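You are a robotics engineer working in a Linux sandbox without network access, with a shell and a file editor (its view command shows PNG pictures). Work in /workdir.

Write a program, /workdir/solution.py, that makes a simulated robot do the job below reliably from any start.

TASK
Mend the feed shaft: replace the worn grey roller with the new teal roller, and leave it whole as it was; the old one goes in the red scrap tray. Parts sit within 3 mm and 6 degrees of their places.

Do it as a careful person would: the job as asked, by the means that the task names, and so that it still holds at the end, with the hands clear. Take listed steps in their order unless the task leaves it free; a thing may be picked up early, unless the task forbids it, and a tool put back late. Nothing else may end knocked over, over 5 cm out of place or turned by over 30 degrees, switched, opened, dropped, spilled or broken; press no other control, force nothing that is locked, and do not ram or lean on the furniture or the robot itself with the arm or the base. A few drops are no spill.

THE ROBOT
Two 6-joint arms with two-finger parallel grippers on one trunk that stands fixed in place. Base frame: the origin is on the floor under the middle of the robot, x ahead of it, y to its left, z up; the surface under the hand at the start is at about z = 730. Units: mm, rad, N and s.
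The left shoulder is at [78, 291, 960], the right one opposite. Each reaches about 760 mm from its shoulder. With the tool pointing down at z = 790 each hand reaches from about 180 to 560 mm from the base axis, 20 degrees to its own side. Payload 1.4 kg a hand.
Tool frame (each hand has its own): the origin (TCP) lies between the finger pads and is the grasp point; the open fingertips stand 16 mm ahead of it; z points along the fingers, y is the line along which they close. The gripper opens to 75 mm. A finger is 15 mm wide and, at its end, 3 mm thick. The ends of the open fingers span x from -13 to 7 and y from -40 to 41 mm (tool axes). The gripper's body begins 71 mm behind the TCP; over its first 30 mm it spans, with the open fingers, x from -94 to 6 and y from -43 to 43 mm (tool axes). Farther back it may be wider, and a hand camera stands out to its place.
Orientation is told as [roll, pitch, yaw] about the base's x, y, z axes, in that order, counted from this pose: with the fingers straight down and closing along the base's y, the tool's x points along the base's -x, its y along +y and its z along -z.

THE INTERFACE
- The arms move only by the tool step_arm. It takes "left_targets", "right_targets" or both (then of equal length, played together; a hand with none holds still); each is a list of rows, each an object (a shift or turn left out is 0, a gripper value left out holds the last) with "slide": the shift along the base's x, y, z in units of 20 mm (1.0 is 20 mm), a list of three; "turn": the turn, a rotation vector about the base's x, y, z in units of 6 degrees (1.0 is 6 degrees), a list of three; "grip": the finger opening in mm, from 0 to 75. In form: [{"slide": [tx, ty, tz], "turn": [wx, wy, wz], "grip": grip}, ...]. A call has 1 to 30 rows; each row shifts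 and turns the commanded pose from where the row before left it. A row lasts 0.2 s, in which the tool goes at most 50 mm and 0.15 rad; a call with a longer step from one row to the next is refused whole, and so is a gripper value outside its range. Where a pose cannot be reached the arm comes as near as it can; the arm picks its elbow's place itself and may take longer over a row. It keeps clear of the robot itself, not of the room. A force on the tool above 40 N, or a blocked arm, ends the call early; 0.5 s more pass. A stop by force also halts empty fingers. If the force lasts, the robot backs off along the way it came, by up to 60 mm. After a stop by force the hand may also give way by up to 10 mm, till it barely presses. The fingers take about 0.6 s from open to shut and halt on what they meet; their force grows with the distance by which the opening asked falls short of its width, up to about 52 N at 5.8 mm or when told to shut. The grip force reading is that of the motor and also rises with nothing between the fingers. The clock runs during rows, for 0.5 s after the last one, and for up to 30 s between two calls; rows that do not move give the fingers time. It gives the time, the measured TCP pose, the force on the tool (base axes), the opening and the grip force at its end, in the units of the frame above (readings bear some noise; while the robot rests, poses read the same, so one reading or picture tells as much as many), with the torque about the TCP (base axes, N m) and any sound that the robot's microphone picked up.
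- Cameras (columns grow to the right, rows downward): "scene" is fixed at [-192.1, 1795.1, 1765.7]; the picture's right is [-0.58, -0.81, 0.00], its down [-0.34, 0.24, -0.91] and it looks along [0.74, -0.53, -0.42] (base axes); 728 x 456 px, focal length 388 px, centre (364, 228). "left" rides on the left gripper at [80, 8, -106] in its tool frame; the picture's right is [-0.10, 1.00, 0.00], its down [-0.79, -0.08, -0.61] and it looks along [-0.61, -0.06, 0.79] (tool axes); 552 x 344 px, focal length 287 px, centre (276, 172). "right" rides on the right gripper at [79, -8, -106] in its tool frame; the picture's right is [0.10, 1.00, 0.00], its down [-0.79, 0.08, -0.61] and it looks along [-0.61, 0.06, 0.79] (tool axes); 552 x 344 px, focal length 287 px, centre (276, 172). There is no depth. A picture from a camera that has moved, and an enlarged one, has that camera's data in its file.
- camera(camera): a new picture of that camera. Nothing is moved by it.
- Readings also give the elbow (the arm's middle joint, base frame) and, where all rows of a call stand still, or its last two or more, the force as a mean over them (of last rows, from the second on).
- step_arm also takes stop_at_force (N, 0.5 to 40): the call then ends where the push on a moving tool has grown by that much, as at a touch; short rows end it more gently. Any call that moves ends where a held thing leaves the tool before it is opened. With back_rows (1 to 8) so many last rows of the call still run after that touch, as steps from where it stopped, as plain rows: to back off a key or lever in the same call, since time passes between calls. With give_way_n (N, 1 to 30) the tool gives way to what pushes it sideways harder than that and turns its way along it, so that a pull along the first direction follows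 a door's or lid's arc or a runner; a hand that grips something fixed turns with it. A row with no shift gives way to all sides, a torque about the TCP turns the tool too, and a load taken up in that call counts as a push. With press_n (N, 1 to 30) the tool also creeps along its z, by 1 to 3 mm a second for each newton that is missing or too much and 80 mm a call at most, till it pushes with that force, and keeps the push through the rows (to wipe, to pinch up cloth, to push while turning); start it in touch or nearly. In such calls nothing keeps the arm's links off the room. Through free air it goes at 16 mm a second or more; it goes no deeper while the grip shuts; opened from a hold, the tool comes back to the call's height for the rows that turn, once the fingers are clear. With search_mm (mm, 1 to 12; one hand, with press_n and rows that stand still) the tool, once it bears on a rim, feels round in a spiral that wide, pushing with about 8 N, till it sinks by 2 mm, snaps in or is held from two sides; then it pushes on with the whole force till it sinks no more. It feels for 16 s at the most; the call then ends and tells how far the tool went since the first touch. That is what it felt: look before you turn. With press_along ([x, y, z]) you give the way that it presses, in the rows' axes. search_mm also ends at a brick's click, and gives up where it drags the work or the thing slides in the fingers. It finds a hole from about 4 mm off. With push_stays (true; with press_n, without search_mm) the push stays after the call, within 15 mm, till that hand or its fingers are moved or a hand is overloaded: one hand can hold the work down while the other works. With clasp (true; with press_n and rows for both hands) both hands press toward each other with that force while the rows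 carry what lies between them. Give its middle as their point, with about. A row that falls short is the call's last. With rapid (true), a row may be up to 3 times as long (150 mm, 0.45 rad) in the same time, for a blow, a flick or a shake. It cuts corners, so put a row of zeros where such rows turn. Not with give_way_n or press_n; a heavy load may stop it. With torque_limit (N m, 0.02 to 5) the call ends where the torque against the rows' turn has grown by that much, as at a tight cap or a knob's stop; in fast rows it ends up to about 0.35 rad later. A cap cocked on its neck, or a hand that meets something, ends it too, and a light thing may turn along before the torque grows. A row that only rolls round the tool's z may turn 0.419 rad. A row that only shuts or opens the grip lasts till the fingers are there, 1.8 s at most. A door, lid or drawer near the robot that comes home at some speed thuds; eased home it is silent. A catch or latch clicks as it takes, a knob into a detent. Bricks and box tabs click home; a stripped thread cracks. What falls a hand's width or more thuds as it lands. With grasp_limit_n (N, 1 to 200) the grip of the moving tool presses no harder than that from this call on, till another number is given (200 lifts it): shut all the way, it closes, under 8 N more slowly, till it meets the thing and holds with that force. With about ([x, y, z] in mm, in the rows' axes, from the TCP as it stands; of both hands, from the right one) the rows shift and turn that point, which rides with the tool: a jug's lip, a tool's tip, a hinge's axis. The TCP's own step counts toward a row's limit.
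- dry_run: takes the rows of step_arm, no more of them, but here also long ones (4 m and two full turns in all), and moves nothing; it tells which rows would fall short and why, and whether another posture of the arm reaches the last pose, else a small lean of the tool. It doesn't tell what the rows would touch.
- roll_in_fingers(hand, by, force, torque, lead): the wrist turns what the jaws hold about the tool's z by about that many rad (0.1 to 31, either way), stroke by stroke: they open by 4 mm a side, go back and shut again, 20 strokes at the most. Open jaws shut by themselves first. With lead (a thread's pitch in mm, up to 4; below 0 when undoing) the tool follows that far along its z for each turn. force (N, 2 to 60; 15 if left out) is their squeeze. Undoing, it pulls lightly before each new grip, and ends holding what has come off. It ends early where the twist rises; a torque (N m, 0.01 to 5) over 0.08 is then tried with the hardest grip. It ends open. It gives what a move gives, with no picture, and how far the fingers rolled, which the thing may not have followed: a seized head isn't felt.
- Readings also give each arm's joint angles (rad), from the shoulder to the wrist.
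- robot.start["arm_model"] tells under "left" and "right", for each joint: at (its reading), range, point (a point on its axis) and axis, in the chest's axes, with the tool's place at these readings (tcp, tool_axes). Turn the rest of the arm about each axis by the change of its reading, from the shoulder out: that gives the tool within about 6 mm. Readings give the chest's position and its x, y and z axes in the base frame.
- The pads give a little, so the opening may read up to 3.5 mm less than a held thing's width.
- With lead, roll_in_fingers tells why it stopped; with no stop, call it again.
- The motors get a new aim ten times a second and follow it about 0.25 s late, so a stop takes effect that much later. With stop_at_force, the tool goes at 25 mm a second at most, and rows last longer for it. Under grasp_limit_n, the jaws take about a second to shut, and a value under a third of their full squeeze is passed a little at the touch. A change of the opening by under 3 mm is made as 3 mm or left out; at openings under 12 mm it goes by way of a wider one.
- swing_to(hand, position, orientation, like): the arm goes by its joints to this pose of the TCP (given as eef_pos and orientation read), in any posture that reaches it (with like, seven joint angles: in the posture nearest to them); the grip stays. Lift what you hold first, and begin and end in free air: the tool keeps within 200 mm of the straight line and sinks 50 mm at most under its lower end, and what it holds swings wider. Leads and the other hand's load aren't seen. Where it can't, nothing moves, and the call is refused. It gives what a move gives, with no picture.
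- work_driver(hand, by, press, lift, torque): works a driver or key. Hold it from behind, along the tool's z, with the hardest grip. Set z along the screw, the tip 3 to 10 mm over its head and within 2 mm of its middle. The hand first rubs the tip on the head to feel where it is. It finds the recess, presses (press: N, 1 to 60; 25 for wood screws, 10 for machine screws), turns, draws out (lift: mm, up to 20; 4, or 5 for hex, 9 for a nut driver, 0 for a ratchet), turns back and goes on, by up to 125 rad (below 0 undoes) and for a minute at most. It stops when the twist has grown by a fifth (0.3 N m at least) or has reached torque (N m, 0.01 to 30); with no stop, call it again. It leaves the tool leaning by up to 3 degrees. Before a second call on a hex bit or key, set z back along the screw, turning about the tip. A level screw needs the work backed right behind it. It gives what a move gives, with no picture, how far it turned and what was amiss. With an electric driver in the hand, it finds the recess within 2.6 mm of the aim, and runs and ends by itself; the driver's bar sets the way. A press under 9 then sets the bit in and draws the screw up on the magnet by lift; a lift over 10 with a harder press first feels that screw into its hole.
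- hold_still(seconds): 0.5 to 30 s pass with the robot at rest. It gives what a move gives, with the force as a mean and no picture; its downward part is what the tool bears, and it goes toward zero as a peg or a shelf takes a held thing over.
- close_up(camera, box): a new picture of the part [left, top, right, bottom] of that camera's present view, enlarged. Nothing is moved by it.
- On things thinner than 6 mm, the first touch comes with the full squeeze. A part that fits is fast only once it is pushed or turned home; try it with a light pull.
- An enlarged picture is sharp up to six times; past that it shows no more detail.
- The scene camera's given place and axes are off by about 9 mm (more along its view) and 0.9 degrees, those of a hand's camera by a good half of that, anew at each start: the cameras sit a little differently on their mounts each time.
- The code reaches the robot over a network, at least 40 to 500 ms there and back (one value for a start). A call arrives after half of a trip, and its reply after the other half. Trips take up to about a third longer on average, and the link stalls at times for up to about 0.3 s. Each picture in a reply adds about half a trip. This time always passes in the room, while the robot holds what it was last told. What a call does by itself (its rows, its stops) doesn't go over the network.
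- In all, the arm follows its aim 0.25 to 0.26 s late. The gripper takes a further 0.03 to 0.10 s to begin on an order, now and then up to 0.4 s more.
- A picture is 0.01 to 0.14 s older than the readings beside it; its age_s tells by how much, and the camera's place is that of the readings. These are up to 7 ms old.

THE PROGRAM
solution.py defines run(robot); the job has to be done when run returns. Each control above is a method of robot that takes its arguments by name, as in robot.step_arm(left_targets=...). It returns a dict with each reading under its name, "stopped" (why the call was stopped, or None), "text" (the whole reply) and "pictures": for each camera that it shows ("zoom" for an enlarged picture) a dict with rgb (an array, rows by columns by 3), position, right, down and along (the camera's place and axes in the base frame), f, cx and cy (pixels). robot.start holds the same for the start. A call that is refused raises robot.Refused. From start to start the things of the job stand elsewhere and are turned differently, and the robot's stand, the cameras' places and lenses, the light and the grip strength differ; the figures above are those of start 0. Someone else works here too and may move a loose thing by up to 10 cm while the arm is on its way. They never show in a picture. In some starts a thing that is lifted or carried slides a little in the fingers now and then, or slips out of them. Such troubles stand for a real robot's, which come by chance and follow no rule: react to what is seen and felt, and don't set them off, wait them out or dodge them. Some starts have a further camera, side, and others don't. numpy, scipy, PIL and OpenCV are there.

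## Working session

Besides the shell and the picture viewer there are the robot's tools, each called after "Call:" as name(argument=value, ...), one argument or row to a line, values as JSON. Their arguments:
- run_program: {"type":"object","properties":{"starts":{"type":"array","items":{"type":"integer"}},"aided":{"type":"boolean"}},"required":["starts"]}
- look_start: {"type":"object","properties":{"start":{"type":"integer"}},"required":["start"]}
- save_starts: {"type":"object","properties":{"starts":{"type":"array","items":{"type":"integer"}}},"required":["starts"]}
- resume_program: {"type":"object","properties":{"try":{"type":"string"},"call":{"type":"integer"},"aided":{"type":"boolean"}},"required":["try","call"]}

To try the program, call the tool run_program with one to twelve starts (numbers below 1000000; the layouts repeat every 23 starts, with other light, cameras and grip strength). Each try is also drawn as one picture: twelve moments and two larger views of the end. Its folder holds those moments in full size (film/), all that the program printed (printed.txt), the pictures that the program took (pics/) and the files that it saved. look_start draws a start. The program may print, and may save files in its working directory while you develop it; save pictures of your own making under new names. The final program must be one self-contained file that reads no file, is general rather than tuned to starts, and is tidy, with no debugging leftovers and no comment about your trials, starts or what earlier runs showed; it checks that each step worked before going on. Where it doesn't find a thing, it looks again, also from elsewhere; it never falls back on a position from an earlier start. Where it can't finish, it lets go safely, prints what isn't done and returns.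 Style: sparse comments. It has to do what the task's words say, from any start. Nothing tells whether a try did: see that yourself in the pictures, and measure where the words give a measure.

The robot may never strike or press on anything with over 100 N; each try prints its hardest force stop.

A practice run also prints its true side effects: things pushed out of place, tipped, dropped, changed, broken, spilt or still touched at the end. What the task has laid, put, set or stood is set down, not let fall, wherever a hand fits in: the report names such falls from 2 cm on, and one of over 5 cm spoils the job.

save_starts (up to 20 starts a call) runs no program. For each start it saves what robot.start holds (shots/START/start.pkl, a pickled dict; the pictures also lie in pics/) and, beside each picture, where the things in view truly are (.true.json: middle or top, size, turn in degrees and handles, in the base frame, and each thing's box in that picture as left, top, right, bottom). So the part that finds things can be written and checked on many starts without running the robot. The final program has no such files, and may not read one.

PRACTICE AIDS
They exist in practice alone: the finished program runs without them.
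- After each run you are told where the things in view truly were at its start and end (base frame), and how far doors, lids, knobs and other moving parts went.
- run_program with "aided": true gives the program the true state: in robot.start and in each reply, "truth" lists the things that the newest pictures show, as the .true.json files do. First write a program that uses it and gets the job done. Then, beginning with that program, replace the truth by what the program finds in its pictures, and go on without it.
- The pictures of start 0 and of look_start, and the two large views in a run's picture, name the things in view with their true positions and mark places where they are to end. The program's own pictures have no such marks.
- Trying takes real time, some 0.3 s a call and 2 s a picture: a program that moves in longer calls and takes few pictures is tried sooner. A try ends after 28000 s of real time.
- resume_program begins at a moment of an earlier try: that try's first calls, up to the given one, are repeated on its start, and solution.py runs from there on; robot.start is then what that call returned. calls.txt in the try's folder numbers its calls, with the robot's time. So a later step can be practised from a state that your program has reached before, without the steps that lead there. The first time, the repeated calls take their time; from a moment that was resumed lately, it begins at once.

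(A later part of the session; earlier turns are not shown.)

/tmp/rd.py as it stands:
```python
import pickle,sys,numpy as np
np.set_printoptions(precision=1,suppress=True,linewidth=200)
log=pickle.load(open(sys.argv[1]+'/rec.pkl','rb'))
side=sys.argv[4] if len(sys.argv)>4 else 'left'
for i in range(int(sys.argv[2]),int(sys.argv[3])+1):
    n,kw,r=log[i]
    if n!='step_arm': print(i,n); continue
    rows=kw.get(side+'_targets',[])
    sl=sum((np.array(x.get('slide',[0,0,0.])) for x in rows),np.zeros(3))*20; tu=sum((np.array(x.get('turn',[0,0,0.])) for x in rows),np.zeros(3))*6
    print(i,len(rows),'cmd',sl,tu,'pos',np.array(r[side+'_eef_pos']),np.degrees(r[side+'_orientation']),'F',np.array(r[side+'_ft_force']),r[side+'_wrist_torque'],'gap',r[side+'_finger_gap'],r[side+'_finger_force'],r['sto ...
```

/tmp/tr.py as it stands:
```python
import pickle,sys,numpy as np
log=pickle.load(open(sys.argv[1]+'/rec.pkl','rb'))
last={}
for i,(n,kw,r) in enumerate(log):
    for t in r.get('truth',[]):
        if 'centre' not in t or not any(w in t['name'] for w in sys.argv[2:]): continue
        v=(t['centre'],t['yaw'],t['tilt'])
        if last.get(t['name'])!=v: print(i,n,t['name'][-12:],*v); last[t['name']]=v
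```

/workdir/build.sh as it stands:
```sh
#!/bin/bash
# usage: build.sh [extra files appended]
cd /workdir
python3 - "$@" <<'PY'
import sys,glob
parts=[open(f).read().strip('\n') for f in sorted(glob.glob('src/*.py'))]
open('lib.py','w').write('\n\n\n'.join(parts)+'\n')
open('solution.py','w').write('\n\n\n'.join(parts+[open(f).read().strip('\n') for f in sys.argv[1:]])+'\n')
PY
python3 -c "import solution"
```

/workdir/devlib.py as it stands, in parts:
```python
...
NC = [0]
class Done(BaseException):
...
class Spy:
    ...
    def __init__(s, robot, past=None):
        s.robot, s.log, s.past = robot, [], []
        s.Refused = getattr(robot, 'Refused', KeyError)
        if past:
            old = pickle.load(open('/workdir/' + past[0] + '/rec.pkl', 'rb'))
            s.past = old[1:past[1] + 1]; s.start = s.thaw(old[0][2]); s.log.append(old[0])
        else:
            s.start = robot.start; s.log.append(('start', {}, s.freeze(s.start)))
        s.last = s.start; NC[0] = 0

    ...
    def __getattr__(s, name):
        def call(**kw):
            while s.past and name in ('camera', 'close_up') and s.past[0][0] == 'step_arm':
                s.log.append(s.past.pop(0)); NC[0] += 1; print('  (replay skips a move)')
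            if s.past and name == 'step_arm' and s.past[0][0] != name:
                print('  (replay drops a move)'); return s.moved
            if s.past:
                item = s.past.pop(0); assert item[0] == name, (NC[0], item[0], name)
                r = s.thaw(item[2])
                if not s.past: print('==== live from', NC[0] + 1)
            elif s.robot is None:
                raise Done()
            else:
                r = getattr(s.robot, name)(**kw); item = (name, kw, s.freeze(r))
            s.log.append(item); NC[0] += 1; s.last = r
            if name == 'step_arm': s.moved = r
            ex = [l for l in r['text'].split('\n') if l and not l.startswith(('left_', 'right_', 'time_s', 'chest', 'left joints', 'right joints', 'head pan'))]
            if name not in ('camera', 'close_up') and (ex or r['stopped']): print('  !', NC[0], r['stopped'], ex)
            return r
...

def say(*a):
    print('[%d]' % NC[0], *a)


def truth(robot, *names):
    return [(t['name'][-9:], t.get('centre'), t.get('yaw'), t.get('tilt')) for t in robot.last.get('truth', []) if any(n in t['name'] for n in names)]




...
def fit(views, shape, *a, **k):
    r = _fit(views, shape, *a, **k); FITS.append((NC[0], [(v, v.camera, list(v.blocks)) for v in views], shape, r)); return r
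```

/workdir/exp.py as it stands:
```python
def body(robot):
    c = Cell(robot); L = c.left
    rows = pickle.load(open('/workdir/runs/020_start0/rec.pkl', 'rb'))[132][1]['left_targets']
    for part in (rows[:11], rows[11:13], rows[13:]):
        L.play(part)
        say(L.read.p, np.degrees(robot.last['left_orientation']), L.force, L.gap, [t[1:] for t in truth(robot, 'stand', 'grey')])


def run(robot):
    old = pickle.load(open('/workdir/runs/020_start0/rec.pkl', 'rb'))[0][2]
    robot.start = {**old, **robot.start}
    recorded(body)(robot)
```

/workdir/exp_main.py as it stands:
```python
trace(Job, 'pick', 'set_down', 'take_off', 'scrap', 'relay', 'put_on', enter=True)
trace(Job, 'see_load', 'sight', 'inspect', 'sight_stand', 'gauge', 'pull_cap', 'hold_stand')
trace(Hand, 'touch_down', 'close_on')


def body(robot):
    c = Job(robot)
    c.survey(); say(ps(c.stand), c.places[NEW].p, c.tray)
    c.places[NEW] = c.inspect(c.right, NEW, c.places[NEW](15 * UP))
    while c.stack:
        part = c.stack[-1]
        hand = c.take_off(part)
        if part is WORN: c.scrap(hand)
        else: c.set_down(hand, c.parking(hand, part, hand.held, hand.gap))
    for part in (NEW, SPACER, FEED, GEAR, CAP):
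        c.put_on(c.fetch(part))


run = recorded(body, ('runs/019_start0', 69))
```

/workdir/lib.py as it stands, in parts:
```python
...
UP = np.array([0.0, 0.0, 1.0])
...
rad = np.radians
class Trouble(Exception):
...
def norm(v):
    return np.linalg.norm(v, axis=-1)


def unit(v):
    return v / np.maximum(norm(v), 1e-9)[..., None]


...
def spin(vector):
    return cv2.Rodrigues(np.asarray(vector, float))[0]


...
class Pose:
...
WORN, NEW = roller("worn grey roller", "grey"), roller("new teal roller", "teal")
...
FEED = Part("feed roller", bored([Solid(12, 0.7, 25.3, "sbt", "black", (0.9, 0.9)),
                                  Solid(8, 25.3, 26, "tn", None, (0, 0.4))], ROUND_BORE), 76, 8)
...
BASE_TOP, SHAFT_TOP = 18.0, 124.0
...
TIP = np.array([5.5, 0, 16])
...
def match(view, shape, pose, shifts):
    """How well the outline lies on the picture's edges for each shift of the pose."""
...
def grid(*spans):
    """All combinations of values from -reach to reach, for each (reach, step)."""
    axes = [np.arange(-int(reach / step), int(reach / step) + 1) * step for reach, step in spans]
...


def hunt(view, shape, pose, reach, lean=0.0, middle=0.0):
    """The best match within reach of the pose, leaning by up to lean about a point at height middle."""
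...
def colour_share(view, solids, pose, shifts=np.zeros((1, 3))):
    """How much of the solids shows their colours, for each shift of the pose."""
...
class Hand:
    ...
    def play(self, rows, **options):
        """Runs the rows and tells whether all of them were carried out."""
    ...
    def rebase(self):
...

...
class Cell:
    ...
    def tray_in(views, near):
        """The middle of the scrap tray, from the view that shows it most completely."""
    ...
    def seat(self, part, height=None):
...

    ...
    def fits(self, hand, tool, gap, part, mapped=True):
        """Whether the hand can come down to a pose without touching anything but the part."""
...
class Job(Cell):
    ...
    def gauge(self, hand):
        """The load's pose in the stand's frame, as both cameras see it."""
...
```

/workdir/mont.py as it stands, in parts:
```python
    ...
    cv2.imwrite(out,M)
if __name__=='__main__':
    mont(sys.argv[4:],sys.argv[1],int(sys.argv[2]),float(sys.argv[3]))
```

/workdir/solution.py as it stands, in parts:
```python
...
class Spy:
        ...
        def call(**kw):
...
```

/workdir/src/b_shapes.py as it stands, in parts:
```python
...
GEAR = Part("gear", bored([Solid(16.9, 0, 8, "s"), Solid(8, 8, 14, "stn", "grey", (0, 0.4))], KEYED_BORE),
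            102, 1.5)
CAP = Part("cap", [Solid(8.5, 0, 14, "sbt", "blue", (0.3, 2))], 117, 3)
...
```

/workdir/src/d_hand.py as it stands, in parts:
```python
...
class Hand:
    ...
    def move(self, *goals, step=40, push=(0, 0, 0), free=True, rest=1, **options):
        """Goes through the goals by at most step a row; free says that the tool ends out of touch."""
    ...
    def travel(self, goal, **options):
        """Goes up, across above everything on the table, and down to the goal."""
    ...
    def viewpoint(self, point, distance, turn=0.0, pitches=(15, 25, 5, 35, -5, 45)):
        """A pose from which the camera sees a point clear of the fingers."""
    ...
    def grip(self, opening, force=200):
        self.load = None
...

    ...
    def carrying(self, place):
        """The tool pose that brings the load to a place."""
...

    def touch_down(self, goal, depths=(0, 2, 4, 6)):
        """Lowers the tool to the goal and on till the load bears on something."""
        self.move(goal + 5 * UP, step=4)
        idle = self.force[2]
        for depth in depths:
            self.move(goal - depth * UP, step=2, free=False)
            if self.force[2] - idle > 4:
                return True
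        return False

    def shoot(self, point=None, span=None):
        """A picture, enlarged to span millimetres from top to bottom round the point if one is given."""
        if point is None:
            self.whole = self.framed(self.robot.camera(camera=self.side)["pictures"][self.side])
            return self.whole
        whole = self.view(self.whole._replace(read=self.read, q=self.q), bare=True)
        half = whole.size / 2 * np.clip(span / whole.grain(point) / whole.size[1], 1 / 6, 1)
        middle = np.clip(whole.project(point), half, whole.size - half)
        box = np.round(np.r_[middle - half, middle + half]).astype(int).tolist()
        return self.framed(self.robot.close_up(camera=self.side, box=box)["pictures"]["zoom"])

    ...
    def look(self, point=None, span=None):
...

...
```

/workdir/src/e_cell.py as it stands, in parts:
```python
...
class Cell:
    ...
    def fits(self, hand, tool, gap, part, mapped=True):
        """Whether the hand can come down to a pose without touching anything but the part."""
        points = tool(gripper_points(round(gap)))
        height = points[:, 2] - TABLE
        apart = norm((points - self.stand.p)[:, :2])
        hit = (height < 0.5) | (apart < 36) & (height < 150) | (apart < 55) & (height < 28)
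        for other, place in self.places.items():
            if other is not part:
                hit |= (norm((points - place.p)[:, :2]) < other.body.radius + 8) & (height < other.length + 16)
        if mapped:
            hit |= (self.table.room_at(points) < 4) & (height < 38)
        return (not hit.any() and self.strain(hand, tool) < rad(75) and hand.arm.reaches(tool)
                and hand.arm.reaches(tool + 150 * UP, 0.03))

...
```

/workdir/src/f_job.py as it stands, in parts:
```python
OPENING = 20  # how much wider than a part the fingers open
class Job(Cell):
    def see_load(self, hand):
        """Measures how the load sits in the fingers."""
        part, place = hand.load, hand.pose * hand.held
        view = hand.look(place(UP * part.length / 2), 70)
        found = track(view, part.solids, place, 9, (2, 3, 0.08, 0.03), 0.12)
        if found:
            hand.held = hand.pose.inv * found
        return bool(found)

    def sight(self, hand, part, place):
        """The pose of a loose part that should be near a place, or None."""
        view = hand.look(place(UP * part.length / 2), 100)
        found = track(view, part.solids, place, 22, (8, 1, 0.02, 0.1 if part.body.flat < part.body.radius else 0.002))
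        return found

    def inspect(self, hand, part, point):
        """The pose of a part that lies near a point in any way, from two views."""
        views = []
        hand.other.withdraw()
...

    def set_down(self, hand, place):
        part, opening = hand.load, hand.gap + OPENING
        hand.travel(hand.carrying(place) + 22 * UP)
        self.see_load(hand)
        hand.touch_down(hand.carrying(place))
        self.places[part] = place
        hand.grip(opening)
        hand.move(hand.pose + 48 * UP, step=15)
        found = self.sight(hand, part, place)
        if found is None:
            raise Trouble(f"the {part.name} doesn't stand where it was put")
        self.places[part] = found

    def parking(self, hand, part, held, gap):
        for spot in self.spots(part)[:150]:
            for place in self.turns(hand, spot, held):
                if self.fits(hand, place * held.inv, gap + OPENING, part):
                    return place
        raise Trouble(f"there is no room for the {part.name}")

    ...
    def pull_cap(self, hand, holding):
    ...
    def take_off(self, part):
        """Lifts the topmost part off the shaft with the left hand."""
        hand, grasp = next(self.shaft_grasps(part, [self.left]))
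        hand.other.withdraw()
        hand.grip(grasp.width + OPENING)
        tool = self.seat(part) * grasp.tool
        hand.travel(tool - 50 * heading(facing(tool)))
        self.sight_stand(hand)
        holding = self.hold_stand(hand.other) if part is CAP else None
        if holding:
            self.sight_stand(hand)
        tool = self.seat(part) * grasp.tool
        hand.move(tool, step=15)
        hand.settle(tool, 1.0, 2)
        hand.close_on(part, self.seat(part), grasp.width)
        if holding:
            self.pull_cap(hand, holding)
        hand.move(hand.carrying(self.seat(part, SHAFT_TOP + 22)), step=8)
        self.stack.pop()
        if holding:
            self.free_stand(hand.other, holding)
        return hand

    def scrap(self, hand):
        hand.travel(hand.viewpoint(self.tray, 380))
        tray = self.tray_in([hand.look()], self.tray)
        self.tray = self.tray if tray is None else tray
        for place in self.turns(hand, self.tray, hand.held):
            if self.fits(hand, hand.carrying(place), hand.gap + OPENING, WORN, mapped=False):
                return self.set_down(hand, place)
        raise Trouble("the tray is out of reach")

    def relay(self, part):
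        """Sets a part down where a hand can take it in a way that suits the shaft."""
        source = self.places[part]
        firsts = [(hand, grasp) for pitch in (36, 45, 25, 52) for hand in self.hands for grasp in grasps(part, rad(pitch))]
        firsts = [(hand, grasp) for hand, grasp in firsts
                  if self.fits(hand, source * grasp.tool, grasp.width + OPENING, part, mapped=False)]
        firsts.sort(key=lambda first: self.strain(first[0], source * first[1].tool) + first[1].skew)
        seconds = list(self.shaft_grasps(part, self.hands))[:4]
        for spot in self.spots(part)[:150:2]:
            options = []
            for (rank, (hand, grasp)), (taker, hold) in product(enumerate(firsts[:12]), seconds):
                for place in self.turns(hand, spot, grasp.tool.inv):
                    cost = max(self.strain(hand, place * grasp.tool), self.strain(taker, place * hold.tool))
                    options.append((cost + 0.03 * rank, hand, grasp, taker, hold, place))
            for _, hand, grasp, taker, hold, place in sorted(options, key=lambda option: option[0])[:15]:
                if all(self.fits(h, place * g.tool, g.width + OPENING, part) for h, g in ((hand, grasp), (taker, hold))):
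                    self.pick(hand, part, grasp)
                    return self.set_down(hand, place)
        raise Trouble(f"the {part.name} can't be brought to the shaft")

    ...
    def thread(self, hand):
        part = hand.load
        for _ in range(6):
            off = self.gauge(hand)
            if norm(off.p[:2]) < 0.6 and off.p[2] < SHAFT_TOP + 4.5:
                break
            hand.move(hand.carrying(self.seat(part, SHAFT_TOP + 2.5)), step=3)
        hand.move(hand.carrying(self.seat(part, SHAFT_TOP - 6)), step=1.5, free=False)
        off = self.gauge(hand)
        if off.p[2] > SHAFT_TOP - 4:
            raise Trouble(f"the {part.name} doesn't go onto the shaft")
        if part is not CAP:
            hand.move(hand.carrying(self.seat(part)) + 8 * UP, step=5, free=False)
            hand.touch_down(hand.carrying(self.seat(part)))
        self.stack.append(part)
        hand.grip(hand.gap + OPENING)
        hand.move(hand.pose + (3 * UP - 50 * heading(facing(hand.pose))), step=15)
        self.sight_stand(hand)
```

```bash
cd /workdir && python3 - <<'E'
s=open('src/d_hand.py').read()
i=s.index('    def touch_down('); j=s.index('    def shoot(')
s=s[:i]+'''    def touch_down(self, goal):
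        """Lowers the load till it bears on something, and tells how far above the goal that was."""
        for force in (4, 6, 9):
            self.move(goal - 8 * UP, step=2, free=False, rest=0, stop_at_force=force)
            if self.pose.p[2] - goal.p[2] < 3:
                break
        return self.pose.p[2] - goal.p[2]

    def slide(self, goal):
        """Moves the load along the shaft, easing it free where it binds."""
        way = unit(goal.p - self.pose.p)
        self.move(goal + way * min(5 - norm(goal.p - self.pose.p), 0), step=3, free=False, rest=0)
        for attempt in range(6):
            if self.move(goal, step=5, free=False, stop_at_force=6 + attempt):
                return
            here = goal - way * (norm(goal.p - self.pose.p) + 2)
            self.rock(here, way, rad(3))
        raise Trouble(f"the {self.load.name} sticks on the shaft")

    def rock(self, tool, axis, angle, **options):
        """Turns the load to and fro about its middle."""
        middle = (tool * self.held).p
        turns = [Pose(middle, spin(axis * angle * k)) * Pose(-middle) for k in (0, 1, -1, 0)]
        self.move(*[turn * tool for turn in turns], step=2, free=False, **options)

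'''+s[j:]
open('src/d_hand.py','w').write(s)

s=open('src/f_job.py').read()
i=s.index('    def see_load('); j=s.index('    def sight(')
s=s[:i]+'''    def see_load(self, hand):
        """Measures how the load sits in the fingers, where it may have slid or swung."""
        part, tool = hand.load, hand.pose
        view = hand.look((tool * hand.held)(UP * part.length / 2), 80)
        found = fit([view], part.solids, hunt(view, part.solids, tool * hand.held, 3), (2, 2, 0.04, 0.03))
        if found.quality < 0.7:
            shifts = grid((20, 1), (0.7, 0.7), (20, 1)) @ tool.R.T
            for turn in rad(np.arange(-30, 31, 6)):
                pose = tool * Pose(TIP / 2, spin([0, turn, 0])) * Pose(-TIP / 2) * hand.held
                pose += shifts[match(view, part.solids, pose, shifts).argmax()]
                other = fit([view], part.solids, pose, (3, 3, 0.06, 0.03))
                if other.quality > found.quality + 0.05 and colour_share(view, part.solids, other.pose)[0] > 0.5:
                    found = other
        if found.quality > 0.55:
            hand.held = tool.inv * found.pose
        return found.quality > 0.55

'''+s[j:]
i=s.index('    def set_down('); j=s.index('    def parking(')
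s=s[:i]+'''    def lower(self, hand, place):
        """Lets go of the load once it stands on something near the place."""
        if hand.touch_down(hand.carrying(place)) > 20:
            hand.move(hand.pose + 40 * UP, step=15)
            raise Trouble(f"something is in the way of the {hand.load.name}")
        self.places[hand.load] = Pose((hand.pose * hand.held).p, place.R)
        hand.grip(hand.gap + OPENING)
        hand.move(hand.pose + 48 * UP, step=15)

    def set_down(self, hand, place):
        part = hand.load
        hand.travel(hand.carrying(place) + 32 * UP)
        self.see_load(hand)
        hand.move(hand.carrying(place) + 12 * UP, step=5)
        self.lower(hand, place)
        found = self.sight(hand, part, self.places[part])
        if found is None:
            raise Trouble(f"the {part.name} doesn't stand where it was put")
        self.places[part] = found

'''+s[j:]
s=s.replace('''        if holding:
            self.pull_cap(hand, holding)
        hand.move(hand.carrying(self.seat(part, SHAFT_TOP + 22)), step=8)
        self.stack.pop()
''','''        if holding:
            self.pull_cap(hand, holding)
        else:
            hand.slide(hand.carrying(self.seat(part, SHAFT_TOP + 12)))
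        hand.move(hand.carrying(self.seat(part, SHAFT_TOP + 35)), step=10)
        self.stack.pop()
''')
i=s.index('    def scrap('); j=s.index('    def relay(')
s=s[:i]+'''    def sight_tray(self, hand):
        hand.travel(hand.viewpoint(self.tray, 380))
        tray = self.tray_in([hand.look()], self.tray)
        if tray is None:
            raise Trouble("the tray isn't where it was")
        self.tray = tray

    def scrap(self, hand):
        self.sight_tray(hand)
        self.see_load(hand)
        for place in self.turns(hand, self.tray, hand.held):
            if self.fits(hand, hand.carrying(place), hand.gap + OPENING, WORN, mapped=False):
                hand.travel(hand.carrying(place) + 50 * UP)
                hand.move(hand.carrying(place) + 34 * UP, step=5)
                self.lower(hand, place)
                return self.sight_tray(hand)
        raise Trouble("the tray is out of reach")

'''+s[j:]
s=s.replace('''            hand.move(hand.carrying(self.seat(part)) + 8 * UP, step=5, free=False)
            hand.touch_down(hand.carrying(self.seat(part)))
''','''            hand.slide(hand.carrying(self.seat(part)) + UP)
''')
open('src/f_job.py','w').write(s)
s=open('exp_main.py').read()
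s=s.replace("'touch_down', 'close_on'","'touch_down', 'close_on', 'slide'").replace("'hold_stand')","'hold_stand', 'sight_tray')")
s=s.replace(", ('runs/019_start0', 69)","")
open('exp.py','w').write(s)
s=open('devlib.py').read()
s=s.replace("            if name not in ('camera', 'close_up') and (ex or r['stopped']): print('  !', NC[0], r['stopped'], ex)","            if name not in ('camera', 'close_up') and (ex or r['stopped']): print('  !', NC[0], str(r['stopped'])[:60], str(ex)[:200])")
open('devlib.py','w').write(s)
E
tail -3 exp.py; ./build.sh devlib.py exp.py
```

```text
run = recorded(body)
```

Call:
run_program(
  starts=[0],
  aided=true,
)

```text
start 0: the program crashed; ended at 180 s after 85 calls; force stops 0; side effects: fs gear is still touched; picture: runs/025_start0/film.png
truly, at the start (base frame, mm): feed shaft stand middle [500.0, 103.0, 792.0], turned -129.0 degrees; new teal roller middle [428.0, -133.0, 754.0], turned -110.0 degrees; shaft spacer middle [500.0, 103.0, 798.0], turned -129.0 degrees; feed roller middle [500.0, 103.0, 819.0], turned -129.0 degrees; drive gear middle [500.0, 103.0, 839.0], turned -129.0 degrees; retaining cap middle [500.0, 103.0, 854.0], turned -129.0 degrees; worn grey roller middle [503.0, 101.0, 775.0], turned -129.0 degrees; scrap top [490.0, 319.0, 734.0], turned -73.0 degrees; roller board middle [407.0, -167.0, 734.0], turned -85.0 degrees; red scrap tray middle [490.0, 319.0, 746.0], turned -73.0 degrees
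truly, at the end (base frame, mm): feed shaft stand middle [500.0, 103.0, 792.0], turned -128.0 degrees; bronze bush middle [500.0, 103.0, 755.0], turned -128.0 degrees; new teal roller middle [428.0, -133.0, 754.0], turned -110.0 degrees; shaft spacer middle [500.0, 103.0, 798.0], turned -128.0 degrees; feed roller middle [500.0, 103.0, 819.0], turned -128.0 degrees; drive gear middle [500.0, 103.0, 894.0], turned -129.0 degrees; retaining cap middle [430.0, 45.0, 737.0], turned -75.0 degrees; worn grey roller middle [503.0, 101.0, 775.0], turned -128.0 degrees; scrap top [490.0, 319.0, 734.0], turned -73.0 degrees; feed shaft leaflet middle [722.0, 88.0, 863.0], turned -94.0 degrees; red scrap tray middle [490.0, 319.0, 746.0], turned -73.0 degrees; roller board middle [407.0, -167.0, 734.0], turned -85.0 degrees
[36] [496.68 108.57 730.  ] tilt [0. 0.] yaw 140.7 [ 421.09 -126.33  739.  ] [484.47 326.06 734.  ]
[40]    inspect <[ 419.95 -131.73  735.57] tilt [4.17 5.14] yaw 161.5> q [0.3  0.16 0.16 0.2 ] F [0. 0. 2.] gap 75.0
[40] take_off cap
[44]    sight_stand View q [0.83] F [-3.  1.  1.] gap 37.0
[51]    hold_stand <[474.01  86.41 758.51] tilt [34.31 32.03] yaw -47.0> q [] F [-1.  0. 11.] gap 0.0
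[52]    sight_stand View q [0.83] F [-0.  1.  1.] gap 37.0
[56]    close_on None q [] F [ 0. -0.  2.] gap 15.8
  ! 62 None ['heard: pop']
[62]    pull_cap None q [] F [ 0. -0. -3.] gap 15.8
[67] set_down L <[425.68  48.33 730.  ] tilt [0. 0.] yaw -164.4>
[69]    see_load True q [0.32 0.46 0.36 0.36] F [-1.  1.  2.] gap 15.8
  ! 71 stopped in row 6 (left hand): the force on the tool changed  ["stopped in row 6 (left hand): the force on the tool changed by as much as was asked; the commanded pose now lies on the row's line, as far along as the tool got"]
  ! 72 stopped in row 4 (left hand): the force on the tool changed  ["stopped in row 4 (left hand): the force on the tool changed by as much as was asked; the commanded pose now lies on the row's line, as far along as the tool got"]
[72]    touch_down 2.619640427205468 q [] F [-2.  0.  0.] gap 15.8
[75]    sight <[427.73  49.37 733.07] tilt [-0.08 -0.11] yaw -164.4> q [0.56] F [ 1. -1. -2.] gap 35.8
[75] take_off gear
[78]    sight_stand View q [0.81] F [0. 0. 1.] gap 53.9
[82]    close_on None q [] F [-1.  0. -0.] gap 32.3
[84]    slide None q [] F [ 0.  0. -2.] gap 32.3
Traceback (most recent call last):
  File "solution.py", line 1314, in run
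    body(spy)
    ~~~~^^^^^
  File "solution.py", line 1373, in body
    else: c.set_down(hand, c.parking(hand, part, hand.held, hand.gap))
                           ~~~~~~~~~^^^^^^^^^^^^^^^^^^^^^^^^^^^^^^^^^
  File "solution.py", line 1080, in parking
    raise Trouble(f"there is no room for the {part.name}")
<run_path>.Trouble: there is no room for the gear
```

```bash
cd /workdir && cat > rp.py <<'E'
"""rp.py RUN [-s] call[:k] ... : replays RUN offline (with its own solution.py, or -c current) and draws fits made at those calls."""
import sys,io,contextlib,re,pickle,os
def replay(run,n=10**6,current=False,quiet=True):
    G={}
    src=open('/workdir/solution.py' if current else run+'/solution.py').read()
    exec(src,G)
    spy=G['Spy'](None,(run,n))
    with contextlib.redirect_stdout(io.StringIO() if quiet else sys.stdout):
        try: G['body'](spy)
        except G['Done']: pass
        except Exception as e: print('EXC',repr(e),file=sys.stderr)
    return G
def draw(G,calls,out='v/a.png',cols=3,scale=1):
    ims=[]
    for c in calls:
        c,_,k=c.partition(':'); fs=[f for f in G['FITS'] if f[0]==int(c)]
        if k=='b': fs=[max(fs,key=lambda f:f[3].quality)]
        elif k: fs=[fs[int(x)] for x in k.split(',')]
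        for n,vs,shape,r in fs:
            for v,cam,blocks in vs:
                v.camera,v.blocks=cam,blocks
                im=G['overlay'](v,shape,r.pose,scale); G['cv2'].putText(im,'%d q%.2f'%(n,r.quality),(3,14),0,.5,(0,255,255)); ims.append(im)
            print(n,G['ps'](r.pose),'q %.2f share %.2f'%(r.quality,r.share))
    G['sheet'](ims,out,min(cols,len(ims)))
if __name__=='__main__':
    a=sys.argv[1:]; cur='-c' in a; verbose='-v' in a; a=[x for x in a if x[0]!='-']
    G=replay(a[0],max([int(x.split(':')[0]) for x in a[1:]] or [10**6]),cur,not verbose)
    if a[1:]: draw(G,a[1:])
E
time python3 rp.py runs/025_start0 69:0 69:b 75 40:b
```

```text
69 [423.87  45.09 766.23] tilt [-0.59 -0.03] yaw -164.3 q 0.55 share 0.66
69 [426.15  46.62 779.93] tilt [-3.03 -3.5 ] yaw -164.2 q 0.75 share 0.59
75 [427.73  49.37 733.07] tilt [-0.08 -0.11] yaw -164.4 q 0.56 share 1.00
40 [ 422.08 -129.82  734.16] tilt [1.72 0.1 ] yaw 153.0 q 0.61 share 1.00
real	0m52.764s
user	0m48.607s
sys	0m4.374s
```

View /workdir/v/a.png

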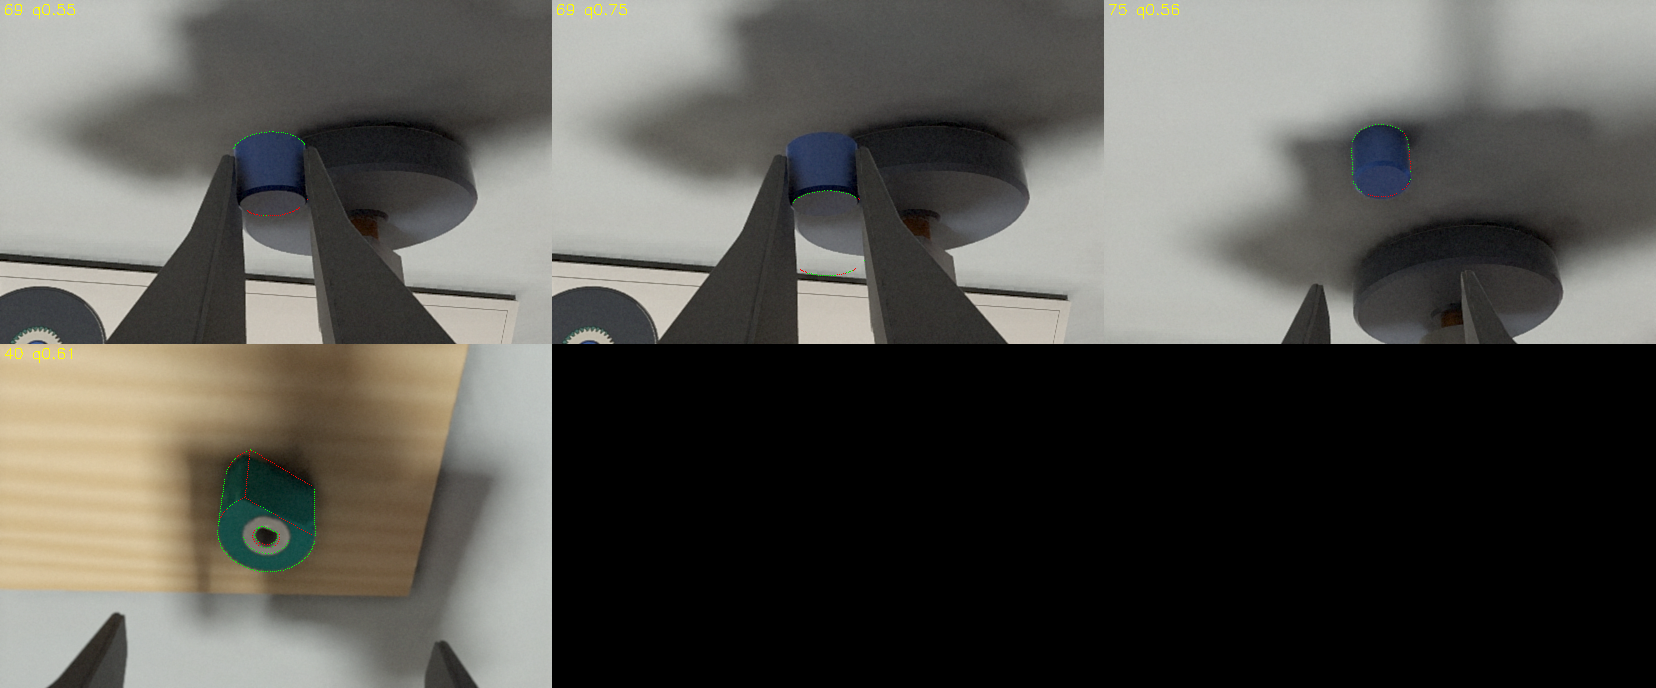

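```bash
cd /workdir && python3 - <<'E'
s=open('src/e_cell.py').read()
s=s.replace("hit = (height < 0.5) |","hit = (height < -2) |")
open('src/e_cell.py','w').write(s)
s=open('src/b_shapes.py').read()
s=s.replace("102, 1.5)","102, 2)")
open('src/b_shapes.py','w').write(s)
s=open('devlib.py').read()
s=s.replace("print('  !', NC[0], str(r['stopped'])[:60], str(ex)[:200])","print('  !', NC[0], str(r['stopped'])[:18] if 'as was asked' in str(r['stopped']) else str(ex)[:300], [e for e in ex if 'heard' in e] if r['stopped'] else '')")
open('devlib.py','w').write(s)
E
sed -i "s#run = recorded(body)#run = recorded(body, ('runs/025_start0', 85))#" exp.py; ./build.sh devlib.py exp.py; cat > /tmp/prof.py <<'E'
import cProfile,pstats,sys
sys.path.insert(0,'/workdir')
import rp
cProfile.run("rp.replay('runs/025_start0',40)",'/tmp/p.out')
pstats.Stats('/tmp/p.out').sort_stats('cumtime').print_stats(22)
E
python3 /tmp/prof.py | cut -c1-130 | tail -26
```

```text
   ncalls  tottime  percall  cumtime  percall filename:lineno(function)
    513/1    0.038    0.000   59.803   59.803 {built-in method builtins.exec}
        1    0.000    0.000   59.803   59.803 <string>:1(<module>)
        1    0.000    0.000   59.803   59.803 /workdir/rp.py:3(replay)
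        1    0.002    0.002   59.068   59.068 <string>:1365(body)
        1    0.005    0.005   57.800   57.800 <string>:852(survey)
     1370    7.888    0.006   40.244    0.029 <string>:420(match)
        1    0.001    0.001   32.481   32.481 <string>:879(calibrate)
       20    0.001    0.000   28.001    1.400 <string>:497(track)
       20    0.032    0.002   26.372    1.319 <string>:438(hunt)
        2    0.126    0.063   15.535    7.768 <string>:505(search)
     1658    0.049    0.000   14.163    0.009 <string>:413(seen_edges)
    14119   13.517    0.001   13.517    0.001 <string>:340(project)
     1612    0.161    0.000   12.867    0.008 <string>:264(outline)
     3630    5.185    0.001    9.394    0.003 <string>:356(shows)
      362    0.010    0.000    9.004    0.025 {built-in method builtins.sum}
   943228    7.347    0.000    7.347    0.000 {method 'reduce' of 'numpy.ufunc' objects}
    13700    1.723    0.000    7.263    0.001 <string>:228(solid_edges)
    18410    0.267    0.000    7.254    0.000 <string>:258(in_sight)
   153968    2.945    0.000    6.671    0.000 <string>:219(covered)
        1    0.000    0.000    5.917    5.917 <string>:565(best_turn)
      792    0.010    0.000    5.915    0.007 <string>:568(<genexpr>)
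     1335    0.380    0.000    4.549    0.003 <string>:486(colour_share)
```

Call:
resume_program(
  try="runs/025_start0",
  call=85,
  aided=true,
)

```text
start 0: the program crashed; ended at 425 s after 160 calls; force stops 0; side effects: fs roller is still touched; picture: runs/026_start0/film.png
truly, at the start (base frame, mm): feed shaft stand middle [500.0, 103.0, 792.0], turned -129.0 degrees; new teal roller middle [428.0, -133.0, 754.0], turned -110.0 degrees; shaft spacer middle [500.0, 103.0, 798.0], turned -129.0 degrees; feed roller middle [500.0, 103.0, 819.0], turned -129.0 degrees; drive gear middle [500.0, 103.0, 839.0], turned -129.0 degrees; retaining cap middle [500.0, 103.0, 854.0], turned -129.0 degrees; worn grey roller middle [503.0, 101.0, 775.0], turned -129.0 degrees; scrap top [490.0, 319.0, 734.0], turned -73.0 degrees; roller board middle [407.0, -167.0, 734.0], turned -85.0 degrees; red scrap tray middle [490.0, 319.0, 746.0], turned -73.0 degrees
truly, at the end (base frame, mm): feed shaft stand middle [500.0, 103.0, 792.0], turned -128.0 degrees; bronze bush middle [500.0, 103.0, 755.0], turned -128.0 degrees; new teal roller middle [503.0, 101.0, 775.0], turned -129.0 degrees; shaft spacer middle [500.0, 103.0, 798.0], turned -136.0 degrees; feed roller middle [501.0, 103.0, 866.0], turned -129.0 degrees; drive gear middle [466.0, 189.0, 737.0], turned -160.0 degrees; retaining cap middle [430.0, 45.0, 737.0], turned -75.0 degrees; worn grey roller middle [493.0, 319.0, 749.0], turned -83.0 degrees; scrap top [492.0, 319.0, 734.0], turned -73.0 degrees; roller board middle [406.0, -167.0, 734.0], turned -85.0 degrees; feed shaft leaflet middle [722.0, 88.0, 863.0], turned -94.0 degrees; red scrap tray middle [492.0,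 319.0, 746.0], turned -73.0 degrees
  sight <[535.08 218.48 729.47] tilt [-0.23 -0.31] yaw 160.5> q [0.9] F [-0. -0.  2.] gap 34.7
[195]    close_on None q [] F [2. 0. 3.] gap 13.4
[197]    see_load True q [0.8] F [ 0. -0. -2.] gap 13.4
[197] put_on L
[201]    sight_stand View q [0.74] F [-1.  1.  2.] gap 74.6
[202]    see_load True q [0.8] F [ 0. -1.  2.] gap 13.4
[205]    gauge <[  0.96   3.22 128.86] tilt [-0.47  1.61] yaw -0.0> q [0.87 0.75 0.64] F [1. 0. 0.] gap 13.4
[208]    gauge <[ -0.45   1.59 127.14] tilt [-0.24  1.61] yaw 0.2> q [0.84 0.73 0.62] F [-3.  1.  0.] gap 13.4
[211]    gauge <[ -0.96  -1.25 127.44] tilt [0.16 0.51] yaw 0.0> q [0.85 0.71 0.6 ] F [-4.  2. -0.] gap 13.4
[214]    gauge <[  0.4    0.01 125.72] tilt [-0.27 -0.45] yaw -0.1> q [0.85 0.72 0.66] F [-1.  0.  0.] gap 13.4
[217]    gauge <[  0.35  -0.11 119.14] tilt [-0.17 -0.43] yaw -0.0> q [0.88 0.74 0.72] F [ 0. -1.  1.] gap 13.4
[219]    slide None q [] F [-0. -1.  2.] gap 13.4
[222]    sight_stand View q [0.8] F [ 4. -1. -1.] gap 33.4
[222] pick L feed G(yaw -170 pitch 30)
[226]    sight <[413.57 143.56 730.56] tilt [ 0.41 -0.22] yaw 146.1> q [0.77] F [ 3. -0. -1.] gap 44.5
[229]    close_on None q [] F [-0.  0.  2.] gap 22.7
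[231]    see_load True q [0.72] F [ 1.  1. -2.] gap 22.7
[231] put_on L
[235]    sight_stand View q [0.71] F [-0.  1.  1.] gap 74.6
[236]    see_load True q [0.73] F [-0. -0.  1.] gap 22.7
[239]    gauge <[  0.26   0.15 129.39] tilt [0.   0.16] yaw 0.2> q [0.78 0.69 0.6 ] F [-3.  2. -1.] gap 22.7
[242]    gauge <[ -0.06   0.03 127.27] tilt [-0.14  0.66] yaw 0.2> q [0.8  0.69 0.64] F [-4.  2.  0.] gap 22.7
[245]    gauge <[ -0.97  -0.18 123.23] tilt [0.54 1.17] yaw 0.2> q [0.88 0.67 0.67] F [-2.  1. 10.] gap 22.7
Traceback (most recent call last):
  File "solution.py", line 1314, in run
    body(spy)
    ~~~~^^^^^
  File "solution.py", line 1375, in body
    c.put_on(c.fetch(part))
    ~~~~~~~~^^^^^^^^^^^^^^^
  File "solution.py", line 1346, in wrapped
    n = len(FITS); r = _f(s, *a, **k)
                       ~~^^^^^^^^^^^^
  File "solution.py", line 1213, in put_on
    self.thread(hand)
    ~~~~~~~~~~~^^^^^^
  File "solution.py", line 1225, in thread
    raise Trouble(f"the {part.name} doesn't go onto the shaft")
<run_path>.Trouble: the feed roller doesn't go onto the shaft
```

```bash
cd /workdir && sed -n '/live from/,/^\[195\]/p' runs/026_start0/printed.txt | cut -c1-170
```

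```text
==== live from 85
[85] set_down L <[461.62 191.62 730.  ] tilt [0. 0.] yaw 109.9>
[87]    see_load True q [0.8] F [ 0. -1.  2.] gap 32.3
  ! 89 stopped in row 8 ( []
[89]    touch_down 1.5262067273529283 q [] F [ 2. -0.  4.] gap 32.3
[92]    sight <[461.92 194.97 730.66] tilt [-0.17 -0.34] yaw 109.9> q [0.86] F [-1. -0. -2.] gap 52.3
[92] take_off feed
[95]    sight_stand View q [0.78] F [0. 0. 2.] gap 44.3
[98]    close_on None q [] F [-4.  2.  1.] gap 22.7
[100]    slide None q [] F [ 0.  0. -2.] gap 22.7
[101] set_down L <[413.19 143.84 730.  ] tilt [0. 0.] yaw 146.1>
[103]    see_load True q [0.47 0.35 0.32 0.39] F [-0.  0.  2.] gap 22.7
  ! 105 stopped in row 9 ( []
[105]    touch_down 0.7648503400605478 q [] F [-1.  1.  2.] gap 22.7
[108]    sight <[413.62 143.88 730.48] tilt [ 0.27 -0.21] yaw 146.1> q [0.82] F [ 1.  0. -3.] gap 42.7
[108] take_off spacer
[111]    sight_stand View q [0.78] F [-3.  1.  2.] gap 34.7
[114]    close_on None q [] F [-3.  1.  0.] gap 13.4
[116]    slide None q [] F [-1. -0. -2.] gap 13.6
[117] set_down L <[533.97 217.18 730.  ] tilt [0. 0.] yaw 160.5>
[119]    see_load True q [0.75] F [-0.  0.  1.] gap 13.4
  ! 121 stopped in row 9 ( []
[121]    touch_down -0.6561160825054912 q [] F [ 2. -1.  1.] gap 13.6
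[124]    sight <[536.13 218.25 730.03] tilt [-0.23 -0.03] yaw 160.5> q [0.89] F [ 1. -1. -1.] gap 33.4
[124] take_off grey
[127]    sight_stand View q [0.82] F [ 1. -1.  1.] gap 55.5
[131]    close_on None q [] F [-3.  2.  1.] gap 34.7
[133]    slide None q [] F [ 1. -1. -2.] gap 34.7
[134] scrap L
[136]    sight_tray None q [] F [ 1.  1. -1.] gap 34.7
[137]    see_load True q [0.75] F [ 1.  1. -1.] gap 34.7
  ! 140 stopped in row 20  []
[140]    touch_down -1.8988857146824785 q [] F [ 1.  0. -0.] gap 34.7
[144]    sight_tray None q [] F [-3. -0. -2.] gap 54.7
[144] pick R teal G(yaw -90 pitch 36)
[148]    sight <[ 419.59 -126.59  734.43] tilt [1.97 2.74] yaw 161.5> q [0.73] F [ 0. -0.  2.] gap 48.0
[152]    close_on None q [] F [-3.  0.  0.] gap 27.7
[154]    see_load True q [0.21 0.28 0.35 0.37] F [-0.  0. -2.] gap 27.7
[154] put_on R
[158]    sight_stand View q [0.92] F [1. 0. 1.] gap 74.9
[159]    see_load True q [0.4  0.36 0.45 0.51] F [-1. -0.  0.] gap 27.5
[162]    gauge <[ -0.15   5.34 132.34] tilt [ 0.51 -0.93] yaw 0.3> q [0.98 0.93 0.54] F [-2. -0.  1.] gap 27.5
[165]    gauge <[ -1.98   1.94 124.77] tilt [ 0.45 -0.64] yaw 0.7> q [0.97 0.9  0.63] F [1. 0. 0.] gap 27.5
[168]    gauge <[ -1.15  -0.02 122.79] tilt [-0.39  0.86] yaw -0.1> q [0.98 0.93 0.74] F [5. 4. 0.] gap 27.5
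[171]    gauge <[ -1.25  -1.13 129.22] tilt [-0.7 -0.6] yaw 0.6> q [0.97 0.91 0.68] F [-4. -4. -1.] gap 27.5
[174]    gauge <[ -0.71   1.38 123.44] tilt [0.65 0.57] yaw -0.3> q [0.98 0.9  0.69] F [7. 6. 0.] gap 27.5
[177]    gauge <[ -0.16  -1.1  129.41] tilt [-0.33 -0.9 ] yaw 0.4> q [0.97 0.88 0.71] F [-6. -5. -1.] gap 27.5
[181]    gauge <[ -0.13   0.15 119.55] tilt [0.02 0.78] yaw -0.3> q [0.98 0.92 0.64] F [-5. -4. -0.] gap 27.5
  ! 183 stopped in row 18  []
[185]    slide None q [] F [0. 0. 1.] gap 27.5
[188]    sight_stand View q [0.78] F [ 4.  3. -2.] gap 47.7
[188] pick L spacer G(yaw -170 pitch 30)
[192]    sight <[535.08 218.48 729.47] tilt [-0.23 -0.31] yaw 160.5> q [0.9] F [-0. -0.  2.] gap 34.7
[195]    close_on None q [] F [2. 0. 3.] gap 13.4
```

```bash
cd /workdir && cp exp.py exp_main.py && cat > /tmp/x.py <<'E'
def thread(self, hand):
    if hand.load is not FEED: return old_thread(self, hand)
    try: old_thread(self, hand)
    except Trouble: pass
    part = hand.load
    for off in ((0, 0), (1.6, 0), (0, -1.6), (-1.8, 1.2), (2.5, 2), (0, 3.5)):
        if off != (0, 0):
            goal = lambda h: hand.carrying(self.seat(part, SHAFT_TOP + h) * Pose([*off, 0]))
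            hand.move(goal(10), step=4); hand.move(goal(2), step=2); self.gauge(hand)
        t0 = hand.robot.last['time_s']
        hand.play([{}] * 3, press_n=5, press_along=[0, 0, -1], search_mm=3); hand.rebase()
        say('took', hand.robot.last['time_s'] - t0, [t[1:] for t in truth(hand.robot, 'stand')])
        o = self.gauge(hand)
        if o.p[2] < 118: hand.slide(hand.carrying(self.seat(part, SHAFT_TOP + 5)))
    raise Done()


old_thread = Job.thread; Job.thread = thread
E
cat /tmp/x.py exp_main.py | sed "s#('runs/025_start0', 85)#('runs/026_start0', 245)#" > exp.py; sed -i 's/            body(spy)\n        finally/XX/' devlib.py; python3 - <<'E'
s=open('/workdir/devlib.py').read()
s=s.replace("""            body(spy)
        finally:""","""            body(spy)
        except (Done, Trouble) as e:
            import traceback; say('END', repr(e), [f.name for f in traceback.extract_tb(e.__traceback__) if f.name != 'wrapped'][2:])
        finally:""")
s=s.replace("""def say(*a):
    print('[%d]' % NC[0], *a)""","""QUIET = [False]


def say(*a):
    if not QUIET[0]: print('[%d]' % NC[0], *a)""")
s=s.replace("s.log.append(old[0])\n","s.log.append(old[0]); QUIET[0] = robot is not None\n")
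s=s.replace("if not s.past: print('==== live from', NC[0] + 1)","if not s.past: QUIET[0] = False; print('==== live from', NC[0] + 1)")
s=s.replace("and (ex or r['stopped']):","and (ex or r['stopped']) and not QUIET[0]:")
open('/workdir/devlib.py','w').write(s)
E
./build.sh devlib.py exp.py
```

```text
(no output)
```

Call:
resume_program(
  try="runs/026_start0",
  call=245,
  aided=true,
)

```text
start 0: the program crashed; ended at 423 s after 0 calls; force stops 0; side effects: fs roller is still touched; picture: runs/027_start0/film.png
truly, at the start (base frame, mm): feed shaft stand middle [500.0, 103.0, 792.0], turned -129.0 degrees; new teal roller middle [428.0, -133.0, 754.0], turned -110.0 degrees; shaft spacer middle [500.0, 103.0, 798.0], turned -129.0 degrees; feed roller middle [500.0, 103.0, 819.0], turned -129.0 degrees; drive gear middle [500.0, 103.0, 839.0], turned -129.0 degrees; retaining cap middle [500.0, 103.0, 854.0], turned -129.0 degrees; worn grey roller middle [503.0, 101.0, 775.0], turned -129.0 degrees; scrap top [490.0, 319.0, 734.0], turned -73.0 degrees; roller board middle [407.0, -167.0, 734.0], turned -85.0 degrees; red scrap tray middle [490.0, 319.0, 746.0], turned -73.0 degrees
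truly, at the end (base frame, mm): feed shaft stand middle [500.0, 103.0, 792.0], turned -128.0 degrees; bronze bush middle [500.0, 103.0, 755.0], turned -128.0 degrees; new teal roller middle [503.0, 101.0, 775.0], turned -128.0 degrees; shaft spacer middle [500.0, 103.0, 798.0], turned -134.0 degrees; feed roller middle [500.0, 103.0, 859.0], turned -129.0 degrees; drive gear middle [466.0, 189.0, 737.0], turned -160.0 degrees; worn grey roller middle [495.0, 319.0, 749.0], turned -84.0 degrees; scrap top [493.0, 319.0, 734.0], turned -73.0 degrees; feed shaft leaflet middle [722.0, 88.0, 863.0], turned -94.0 degrees; roller board middle [407.0, -167.0, 734.0], turned -85.0 degrees; red scrap tray middle [493.0, 319.0, 746.0], turned -73.0 degrees
==== live from 245
[245]    gauge <[ -0.97  -0.18 123.23] tilt [0.54 1.17] yaw 0.2> q [0.88 0.67 0.67] F [-2.  1. 10.] gap 22.7
Traceback (most recent call last):
  File "solution.py", line 1314, in run
    body(spy)
    ~~~~^^^^^
  File "solution.py", line 1398, in body
    c.put_on(c.fetch(part))
    ~~~~~~~~^^^^^^^^^^^^^^^
  File "solution.py", line 1351, in wrapped
    n = len(FITS); r = _f(s, *a, **k)
                       ~~^^^^^^^^^^^^
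  File "solution.py", line 1213, in put_on
    self.thread(hand)
    ~~~~~~~~~~~^^^^^^
  File "solution.py", line 1374, in thread
    t0 = hand.robot.last['time_s']
         ~~~~~~~~~~~~~~~^^^^^^^^^^
KeyError: 'time_s'
```

```bash
cd /workdir && python3 - <<'E'
import pickle
log=pickle.load(open('/workdir/runs/026_start0/rec.pkl','rb'))
print(log[243][2].keys())
E
python3 - <<'E'
s=open('/tmp/x.py').read()
s=s.replace("hand.robot.last['time_s']","float(hand.robot.last['text'].split('time_s:')[1].split()[0])")
s=s.replace("for off in ((0, 0), ","hand.rebase(); hand.slide(hand.carrying(self.seat(part, SHAFT_TOP + 5))); self.gauge(hand)\n    for off in (")
open('/tmp/x.py','w').write(s)
E
cat /tmp/x.py exp_main.py | sed "s#('runs/025_start0', 85)#('runs/026_start0', 245)#" > exp.py; ./build.sh devlib.py exp.py
```

```text
dict_keys(['stopped', 'text', 'time_s', 'left_eef_pos', 'left_orientation', 'left_ft_force', 'left_wrist_torque', 'left_finger_gap', 'left_finger_force', 'left_joint angles', 'left_elbow', 'right_eef_pos', 'right_orientation', 'right_ft_force', 'right_wrist_torque', 'right_finger_gap', 'right_finger_force', 'right_joint angles', 'right_elbow', "left joints allow a turn about the tool's z of", 'chest position', 'chest axes', 'truth', 'pictures'])
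```

Call:
resume_program(
  try="runs/026_start0",
  call=245,
  aided=true,
)

```text
start 0: the program crashed; ended at 458 s after 8 calls; force stops 0; side effects: fs roller is still touched; picture: runs/028_start0/film.png
truly, at the start (base frame, mm): feed shaft stand middle [500.0, 103.0, 792.0], turned -129.0 degrees; new teal roller middle [428.0, -133.0, 754.0], turned -110.0 degrees; shaft spacer middle [500.0, 103.0, 798.0], turned -129.0 degrees; feed roller middle [500.0, 103.0, 819.0], turned -129.0 degrees; drive gear middle [500.0, 103.0, 839.0], turned -129.0 degrees; retaining cap middle [500.0, 103.0, 854.0], turned -129.0 degrees; worn grey roller middle [503.0, 101.0, 775.0], turned -129.0 degrees; scrap top [490.0, 319.0, 734.0], turned -73.0 degrees; roller board middle [407.0, -167.0, 734.0], turned -85.0 degrees; red scrap tray middle [490.0, 319.0, 746.0], turned -73.0 degrees
truly, at the end (base frame, mm): feed shaft stand middle [500.0, 103.0, 792.0], turned -128.0 degrees; bronze bush middle [500.0, 103.0, 755.0], turned -128.0 degrees; new teal roller middle [503.0, 101.0, 775.0], turned -128.0 degrees; shaft spacer middle [500.0, 103.0, 798.0], turned -134.0 degrees; feed roller middle [499.0, 104.0, 867.0], turned -130.0 degrees; drive gear middle [466.0, 189.0, 737.0], turned -160.0 degrees; worn grey roller middle [495.0, 319.0, 749.0], turned -84.0 degrees; scrap top [493.0, 319.0, 734.0], turned -73.0 degrees; feed shaft leaflet middle [722.0, 88.0, 863.0], turned -94.0 degrees; roller board middle [407.0, -167.0, 734.0], turned -85.0 degrees; red scrap tray middle [493.0, 319.0, 746.0], turned -73.0 degrees
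==== live from 245
[245]    gauge <[ -0.97  -0.18 123.23] tilt [0.54 1.17] yaw 0.2> q [0.88 0.67 0.67] F [-2.  1. 10.] gap 22.7
[247]    slide None q [] F [-4.  1. -0.] gap 22.7
[249]    gauge <[ -0.36   0.13 122.96] tilt [0.82 0.03] yaw -0.2> q [0.86 0.74 0.68] F [-4.  1. -0.] gap 22.7
[253]    gauge <[  1.43   0.16 124.9 ] tilt [-0.35 -0.44] yaw -0.3> q [0.86 0.72 0.74] F [0. 0. 2.] gap 22.7
Traceback (most recent call last):
  File "solution.py", line 1314, in run
    body(spy)
    ~~~~^^^^^
  File "solution.py", line 1399, in body
    c.put_on(c.fetch(part))
    ~~~~~~~~^^^^^^^^^^^^^^^
  File "solution.py", line 1351, in wrapped
    n = len(FITS); r = _f(s, *a, **k)
                       ~~^^^^^^^^^^^^
  File "solution.py", line 1213, in put_on
    self.thread(hand)
    ~~~~~~~~~~~^^^^^^
  File "solution.py", line 1375, in thread
    t0 = float(hand.robot.last['text'].split('time_s:')[1].split()[0])
               ~~~~~~~~~~~~~~~~~~~~~~~~~~~~~~~~~~~~~~~~^^^
IndexError: list index out of range
```

```bash
cd /workdir && python3 - <<'E'
s=open('/tmp/x.py').read()
s=s.replace("""        t0 = float(hand.robot.last['text'].split('time_s:')[1].split()[0])\n""","")
s=s.replace("""float(hand.robot.last['text'].split('time_s:')[1].split()[0]) - t0""","hand.robot.last['time_s']")
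open('/tmp/x.py','w').write(s)
E
cat /tmp/x.py exp_main.py | sed "s#('runs/025_start0', 85)#('runs/026_start0', 245)#" > exp.py; ./build.sh devlib.py exp.py; grep -n "except (Done" solution.py
```

```text
1315:        except (Done, Trouble) as e:
```

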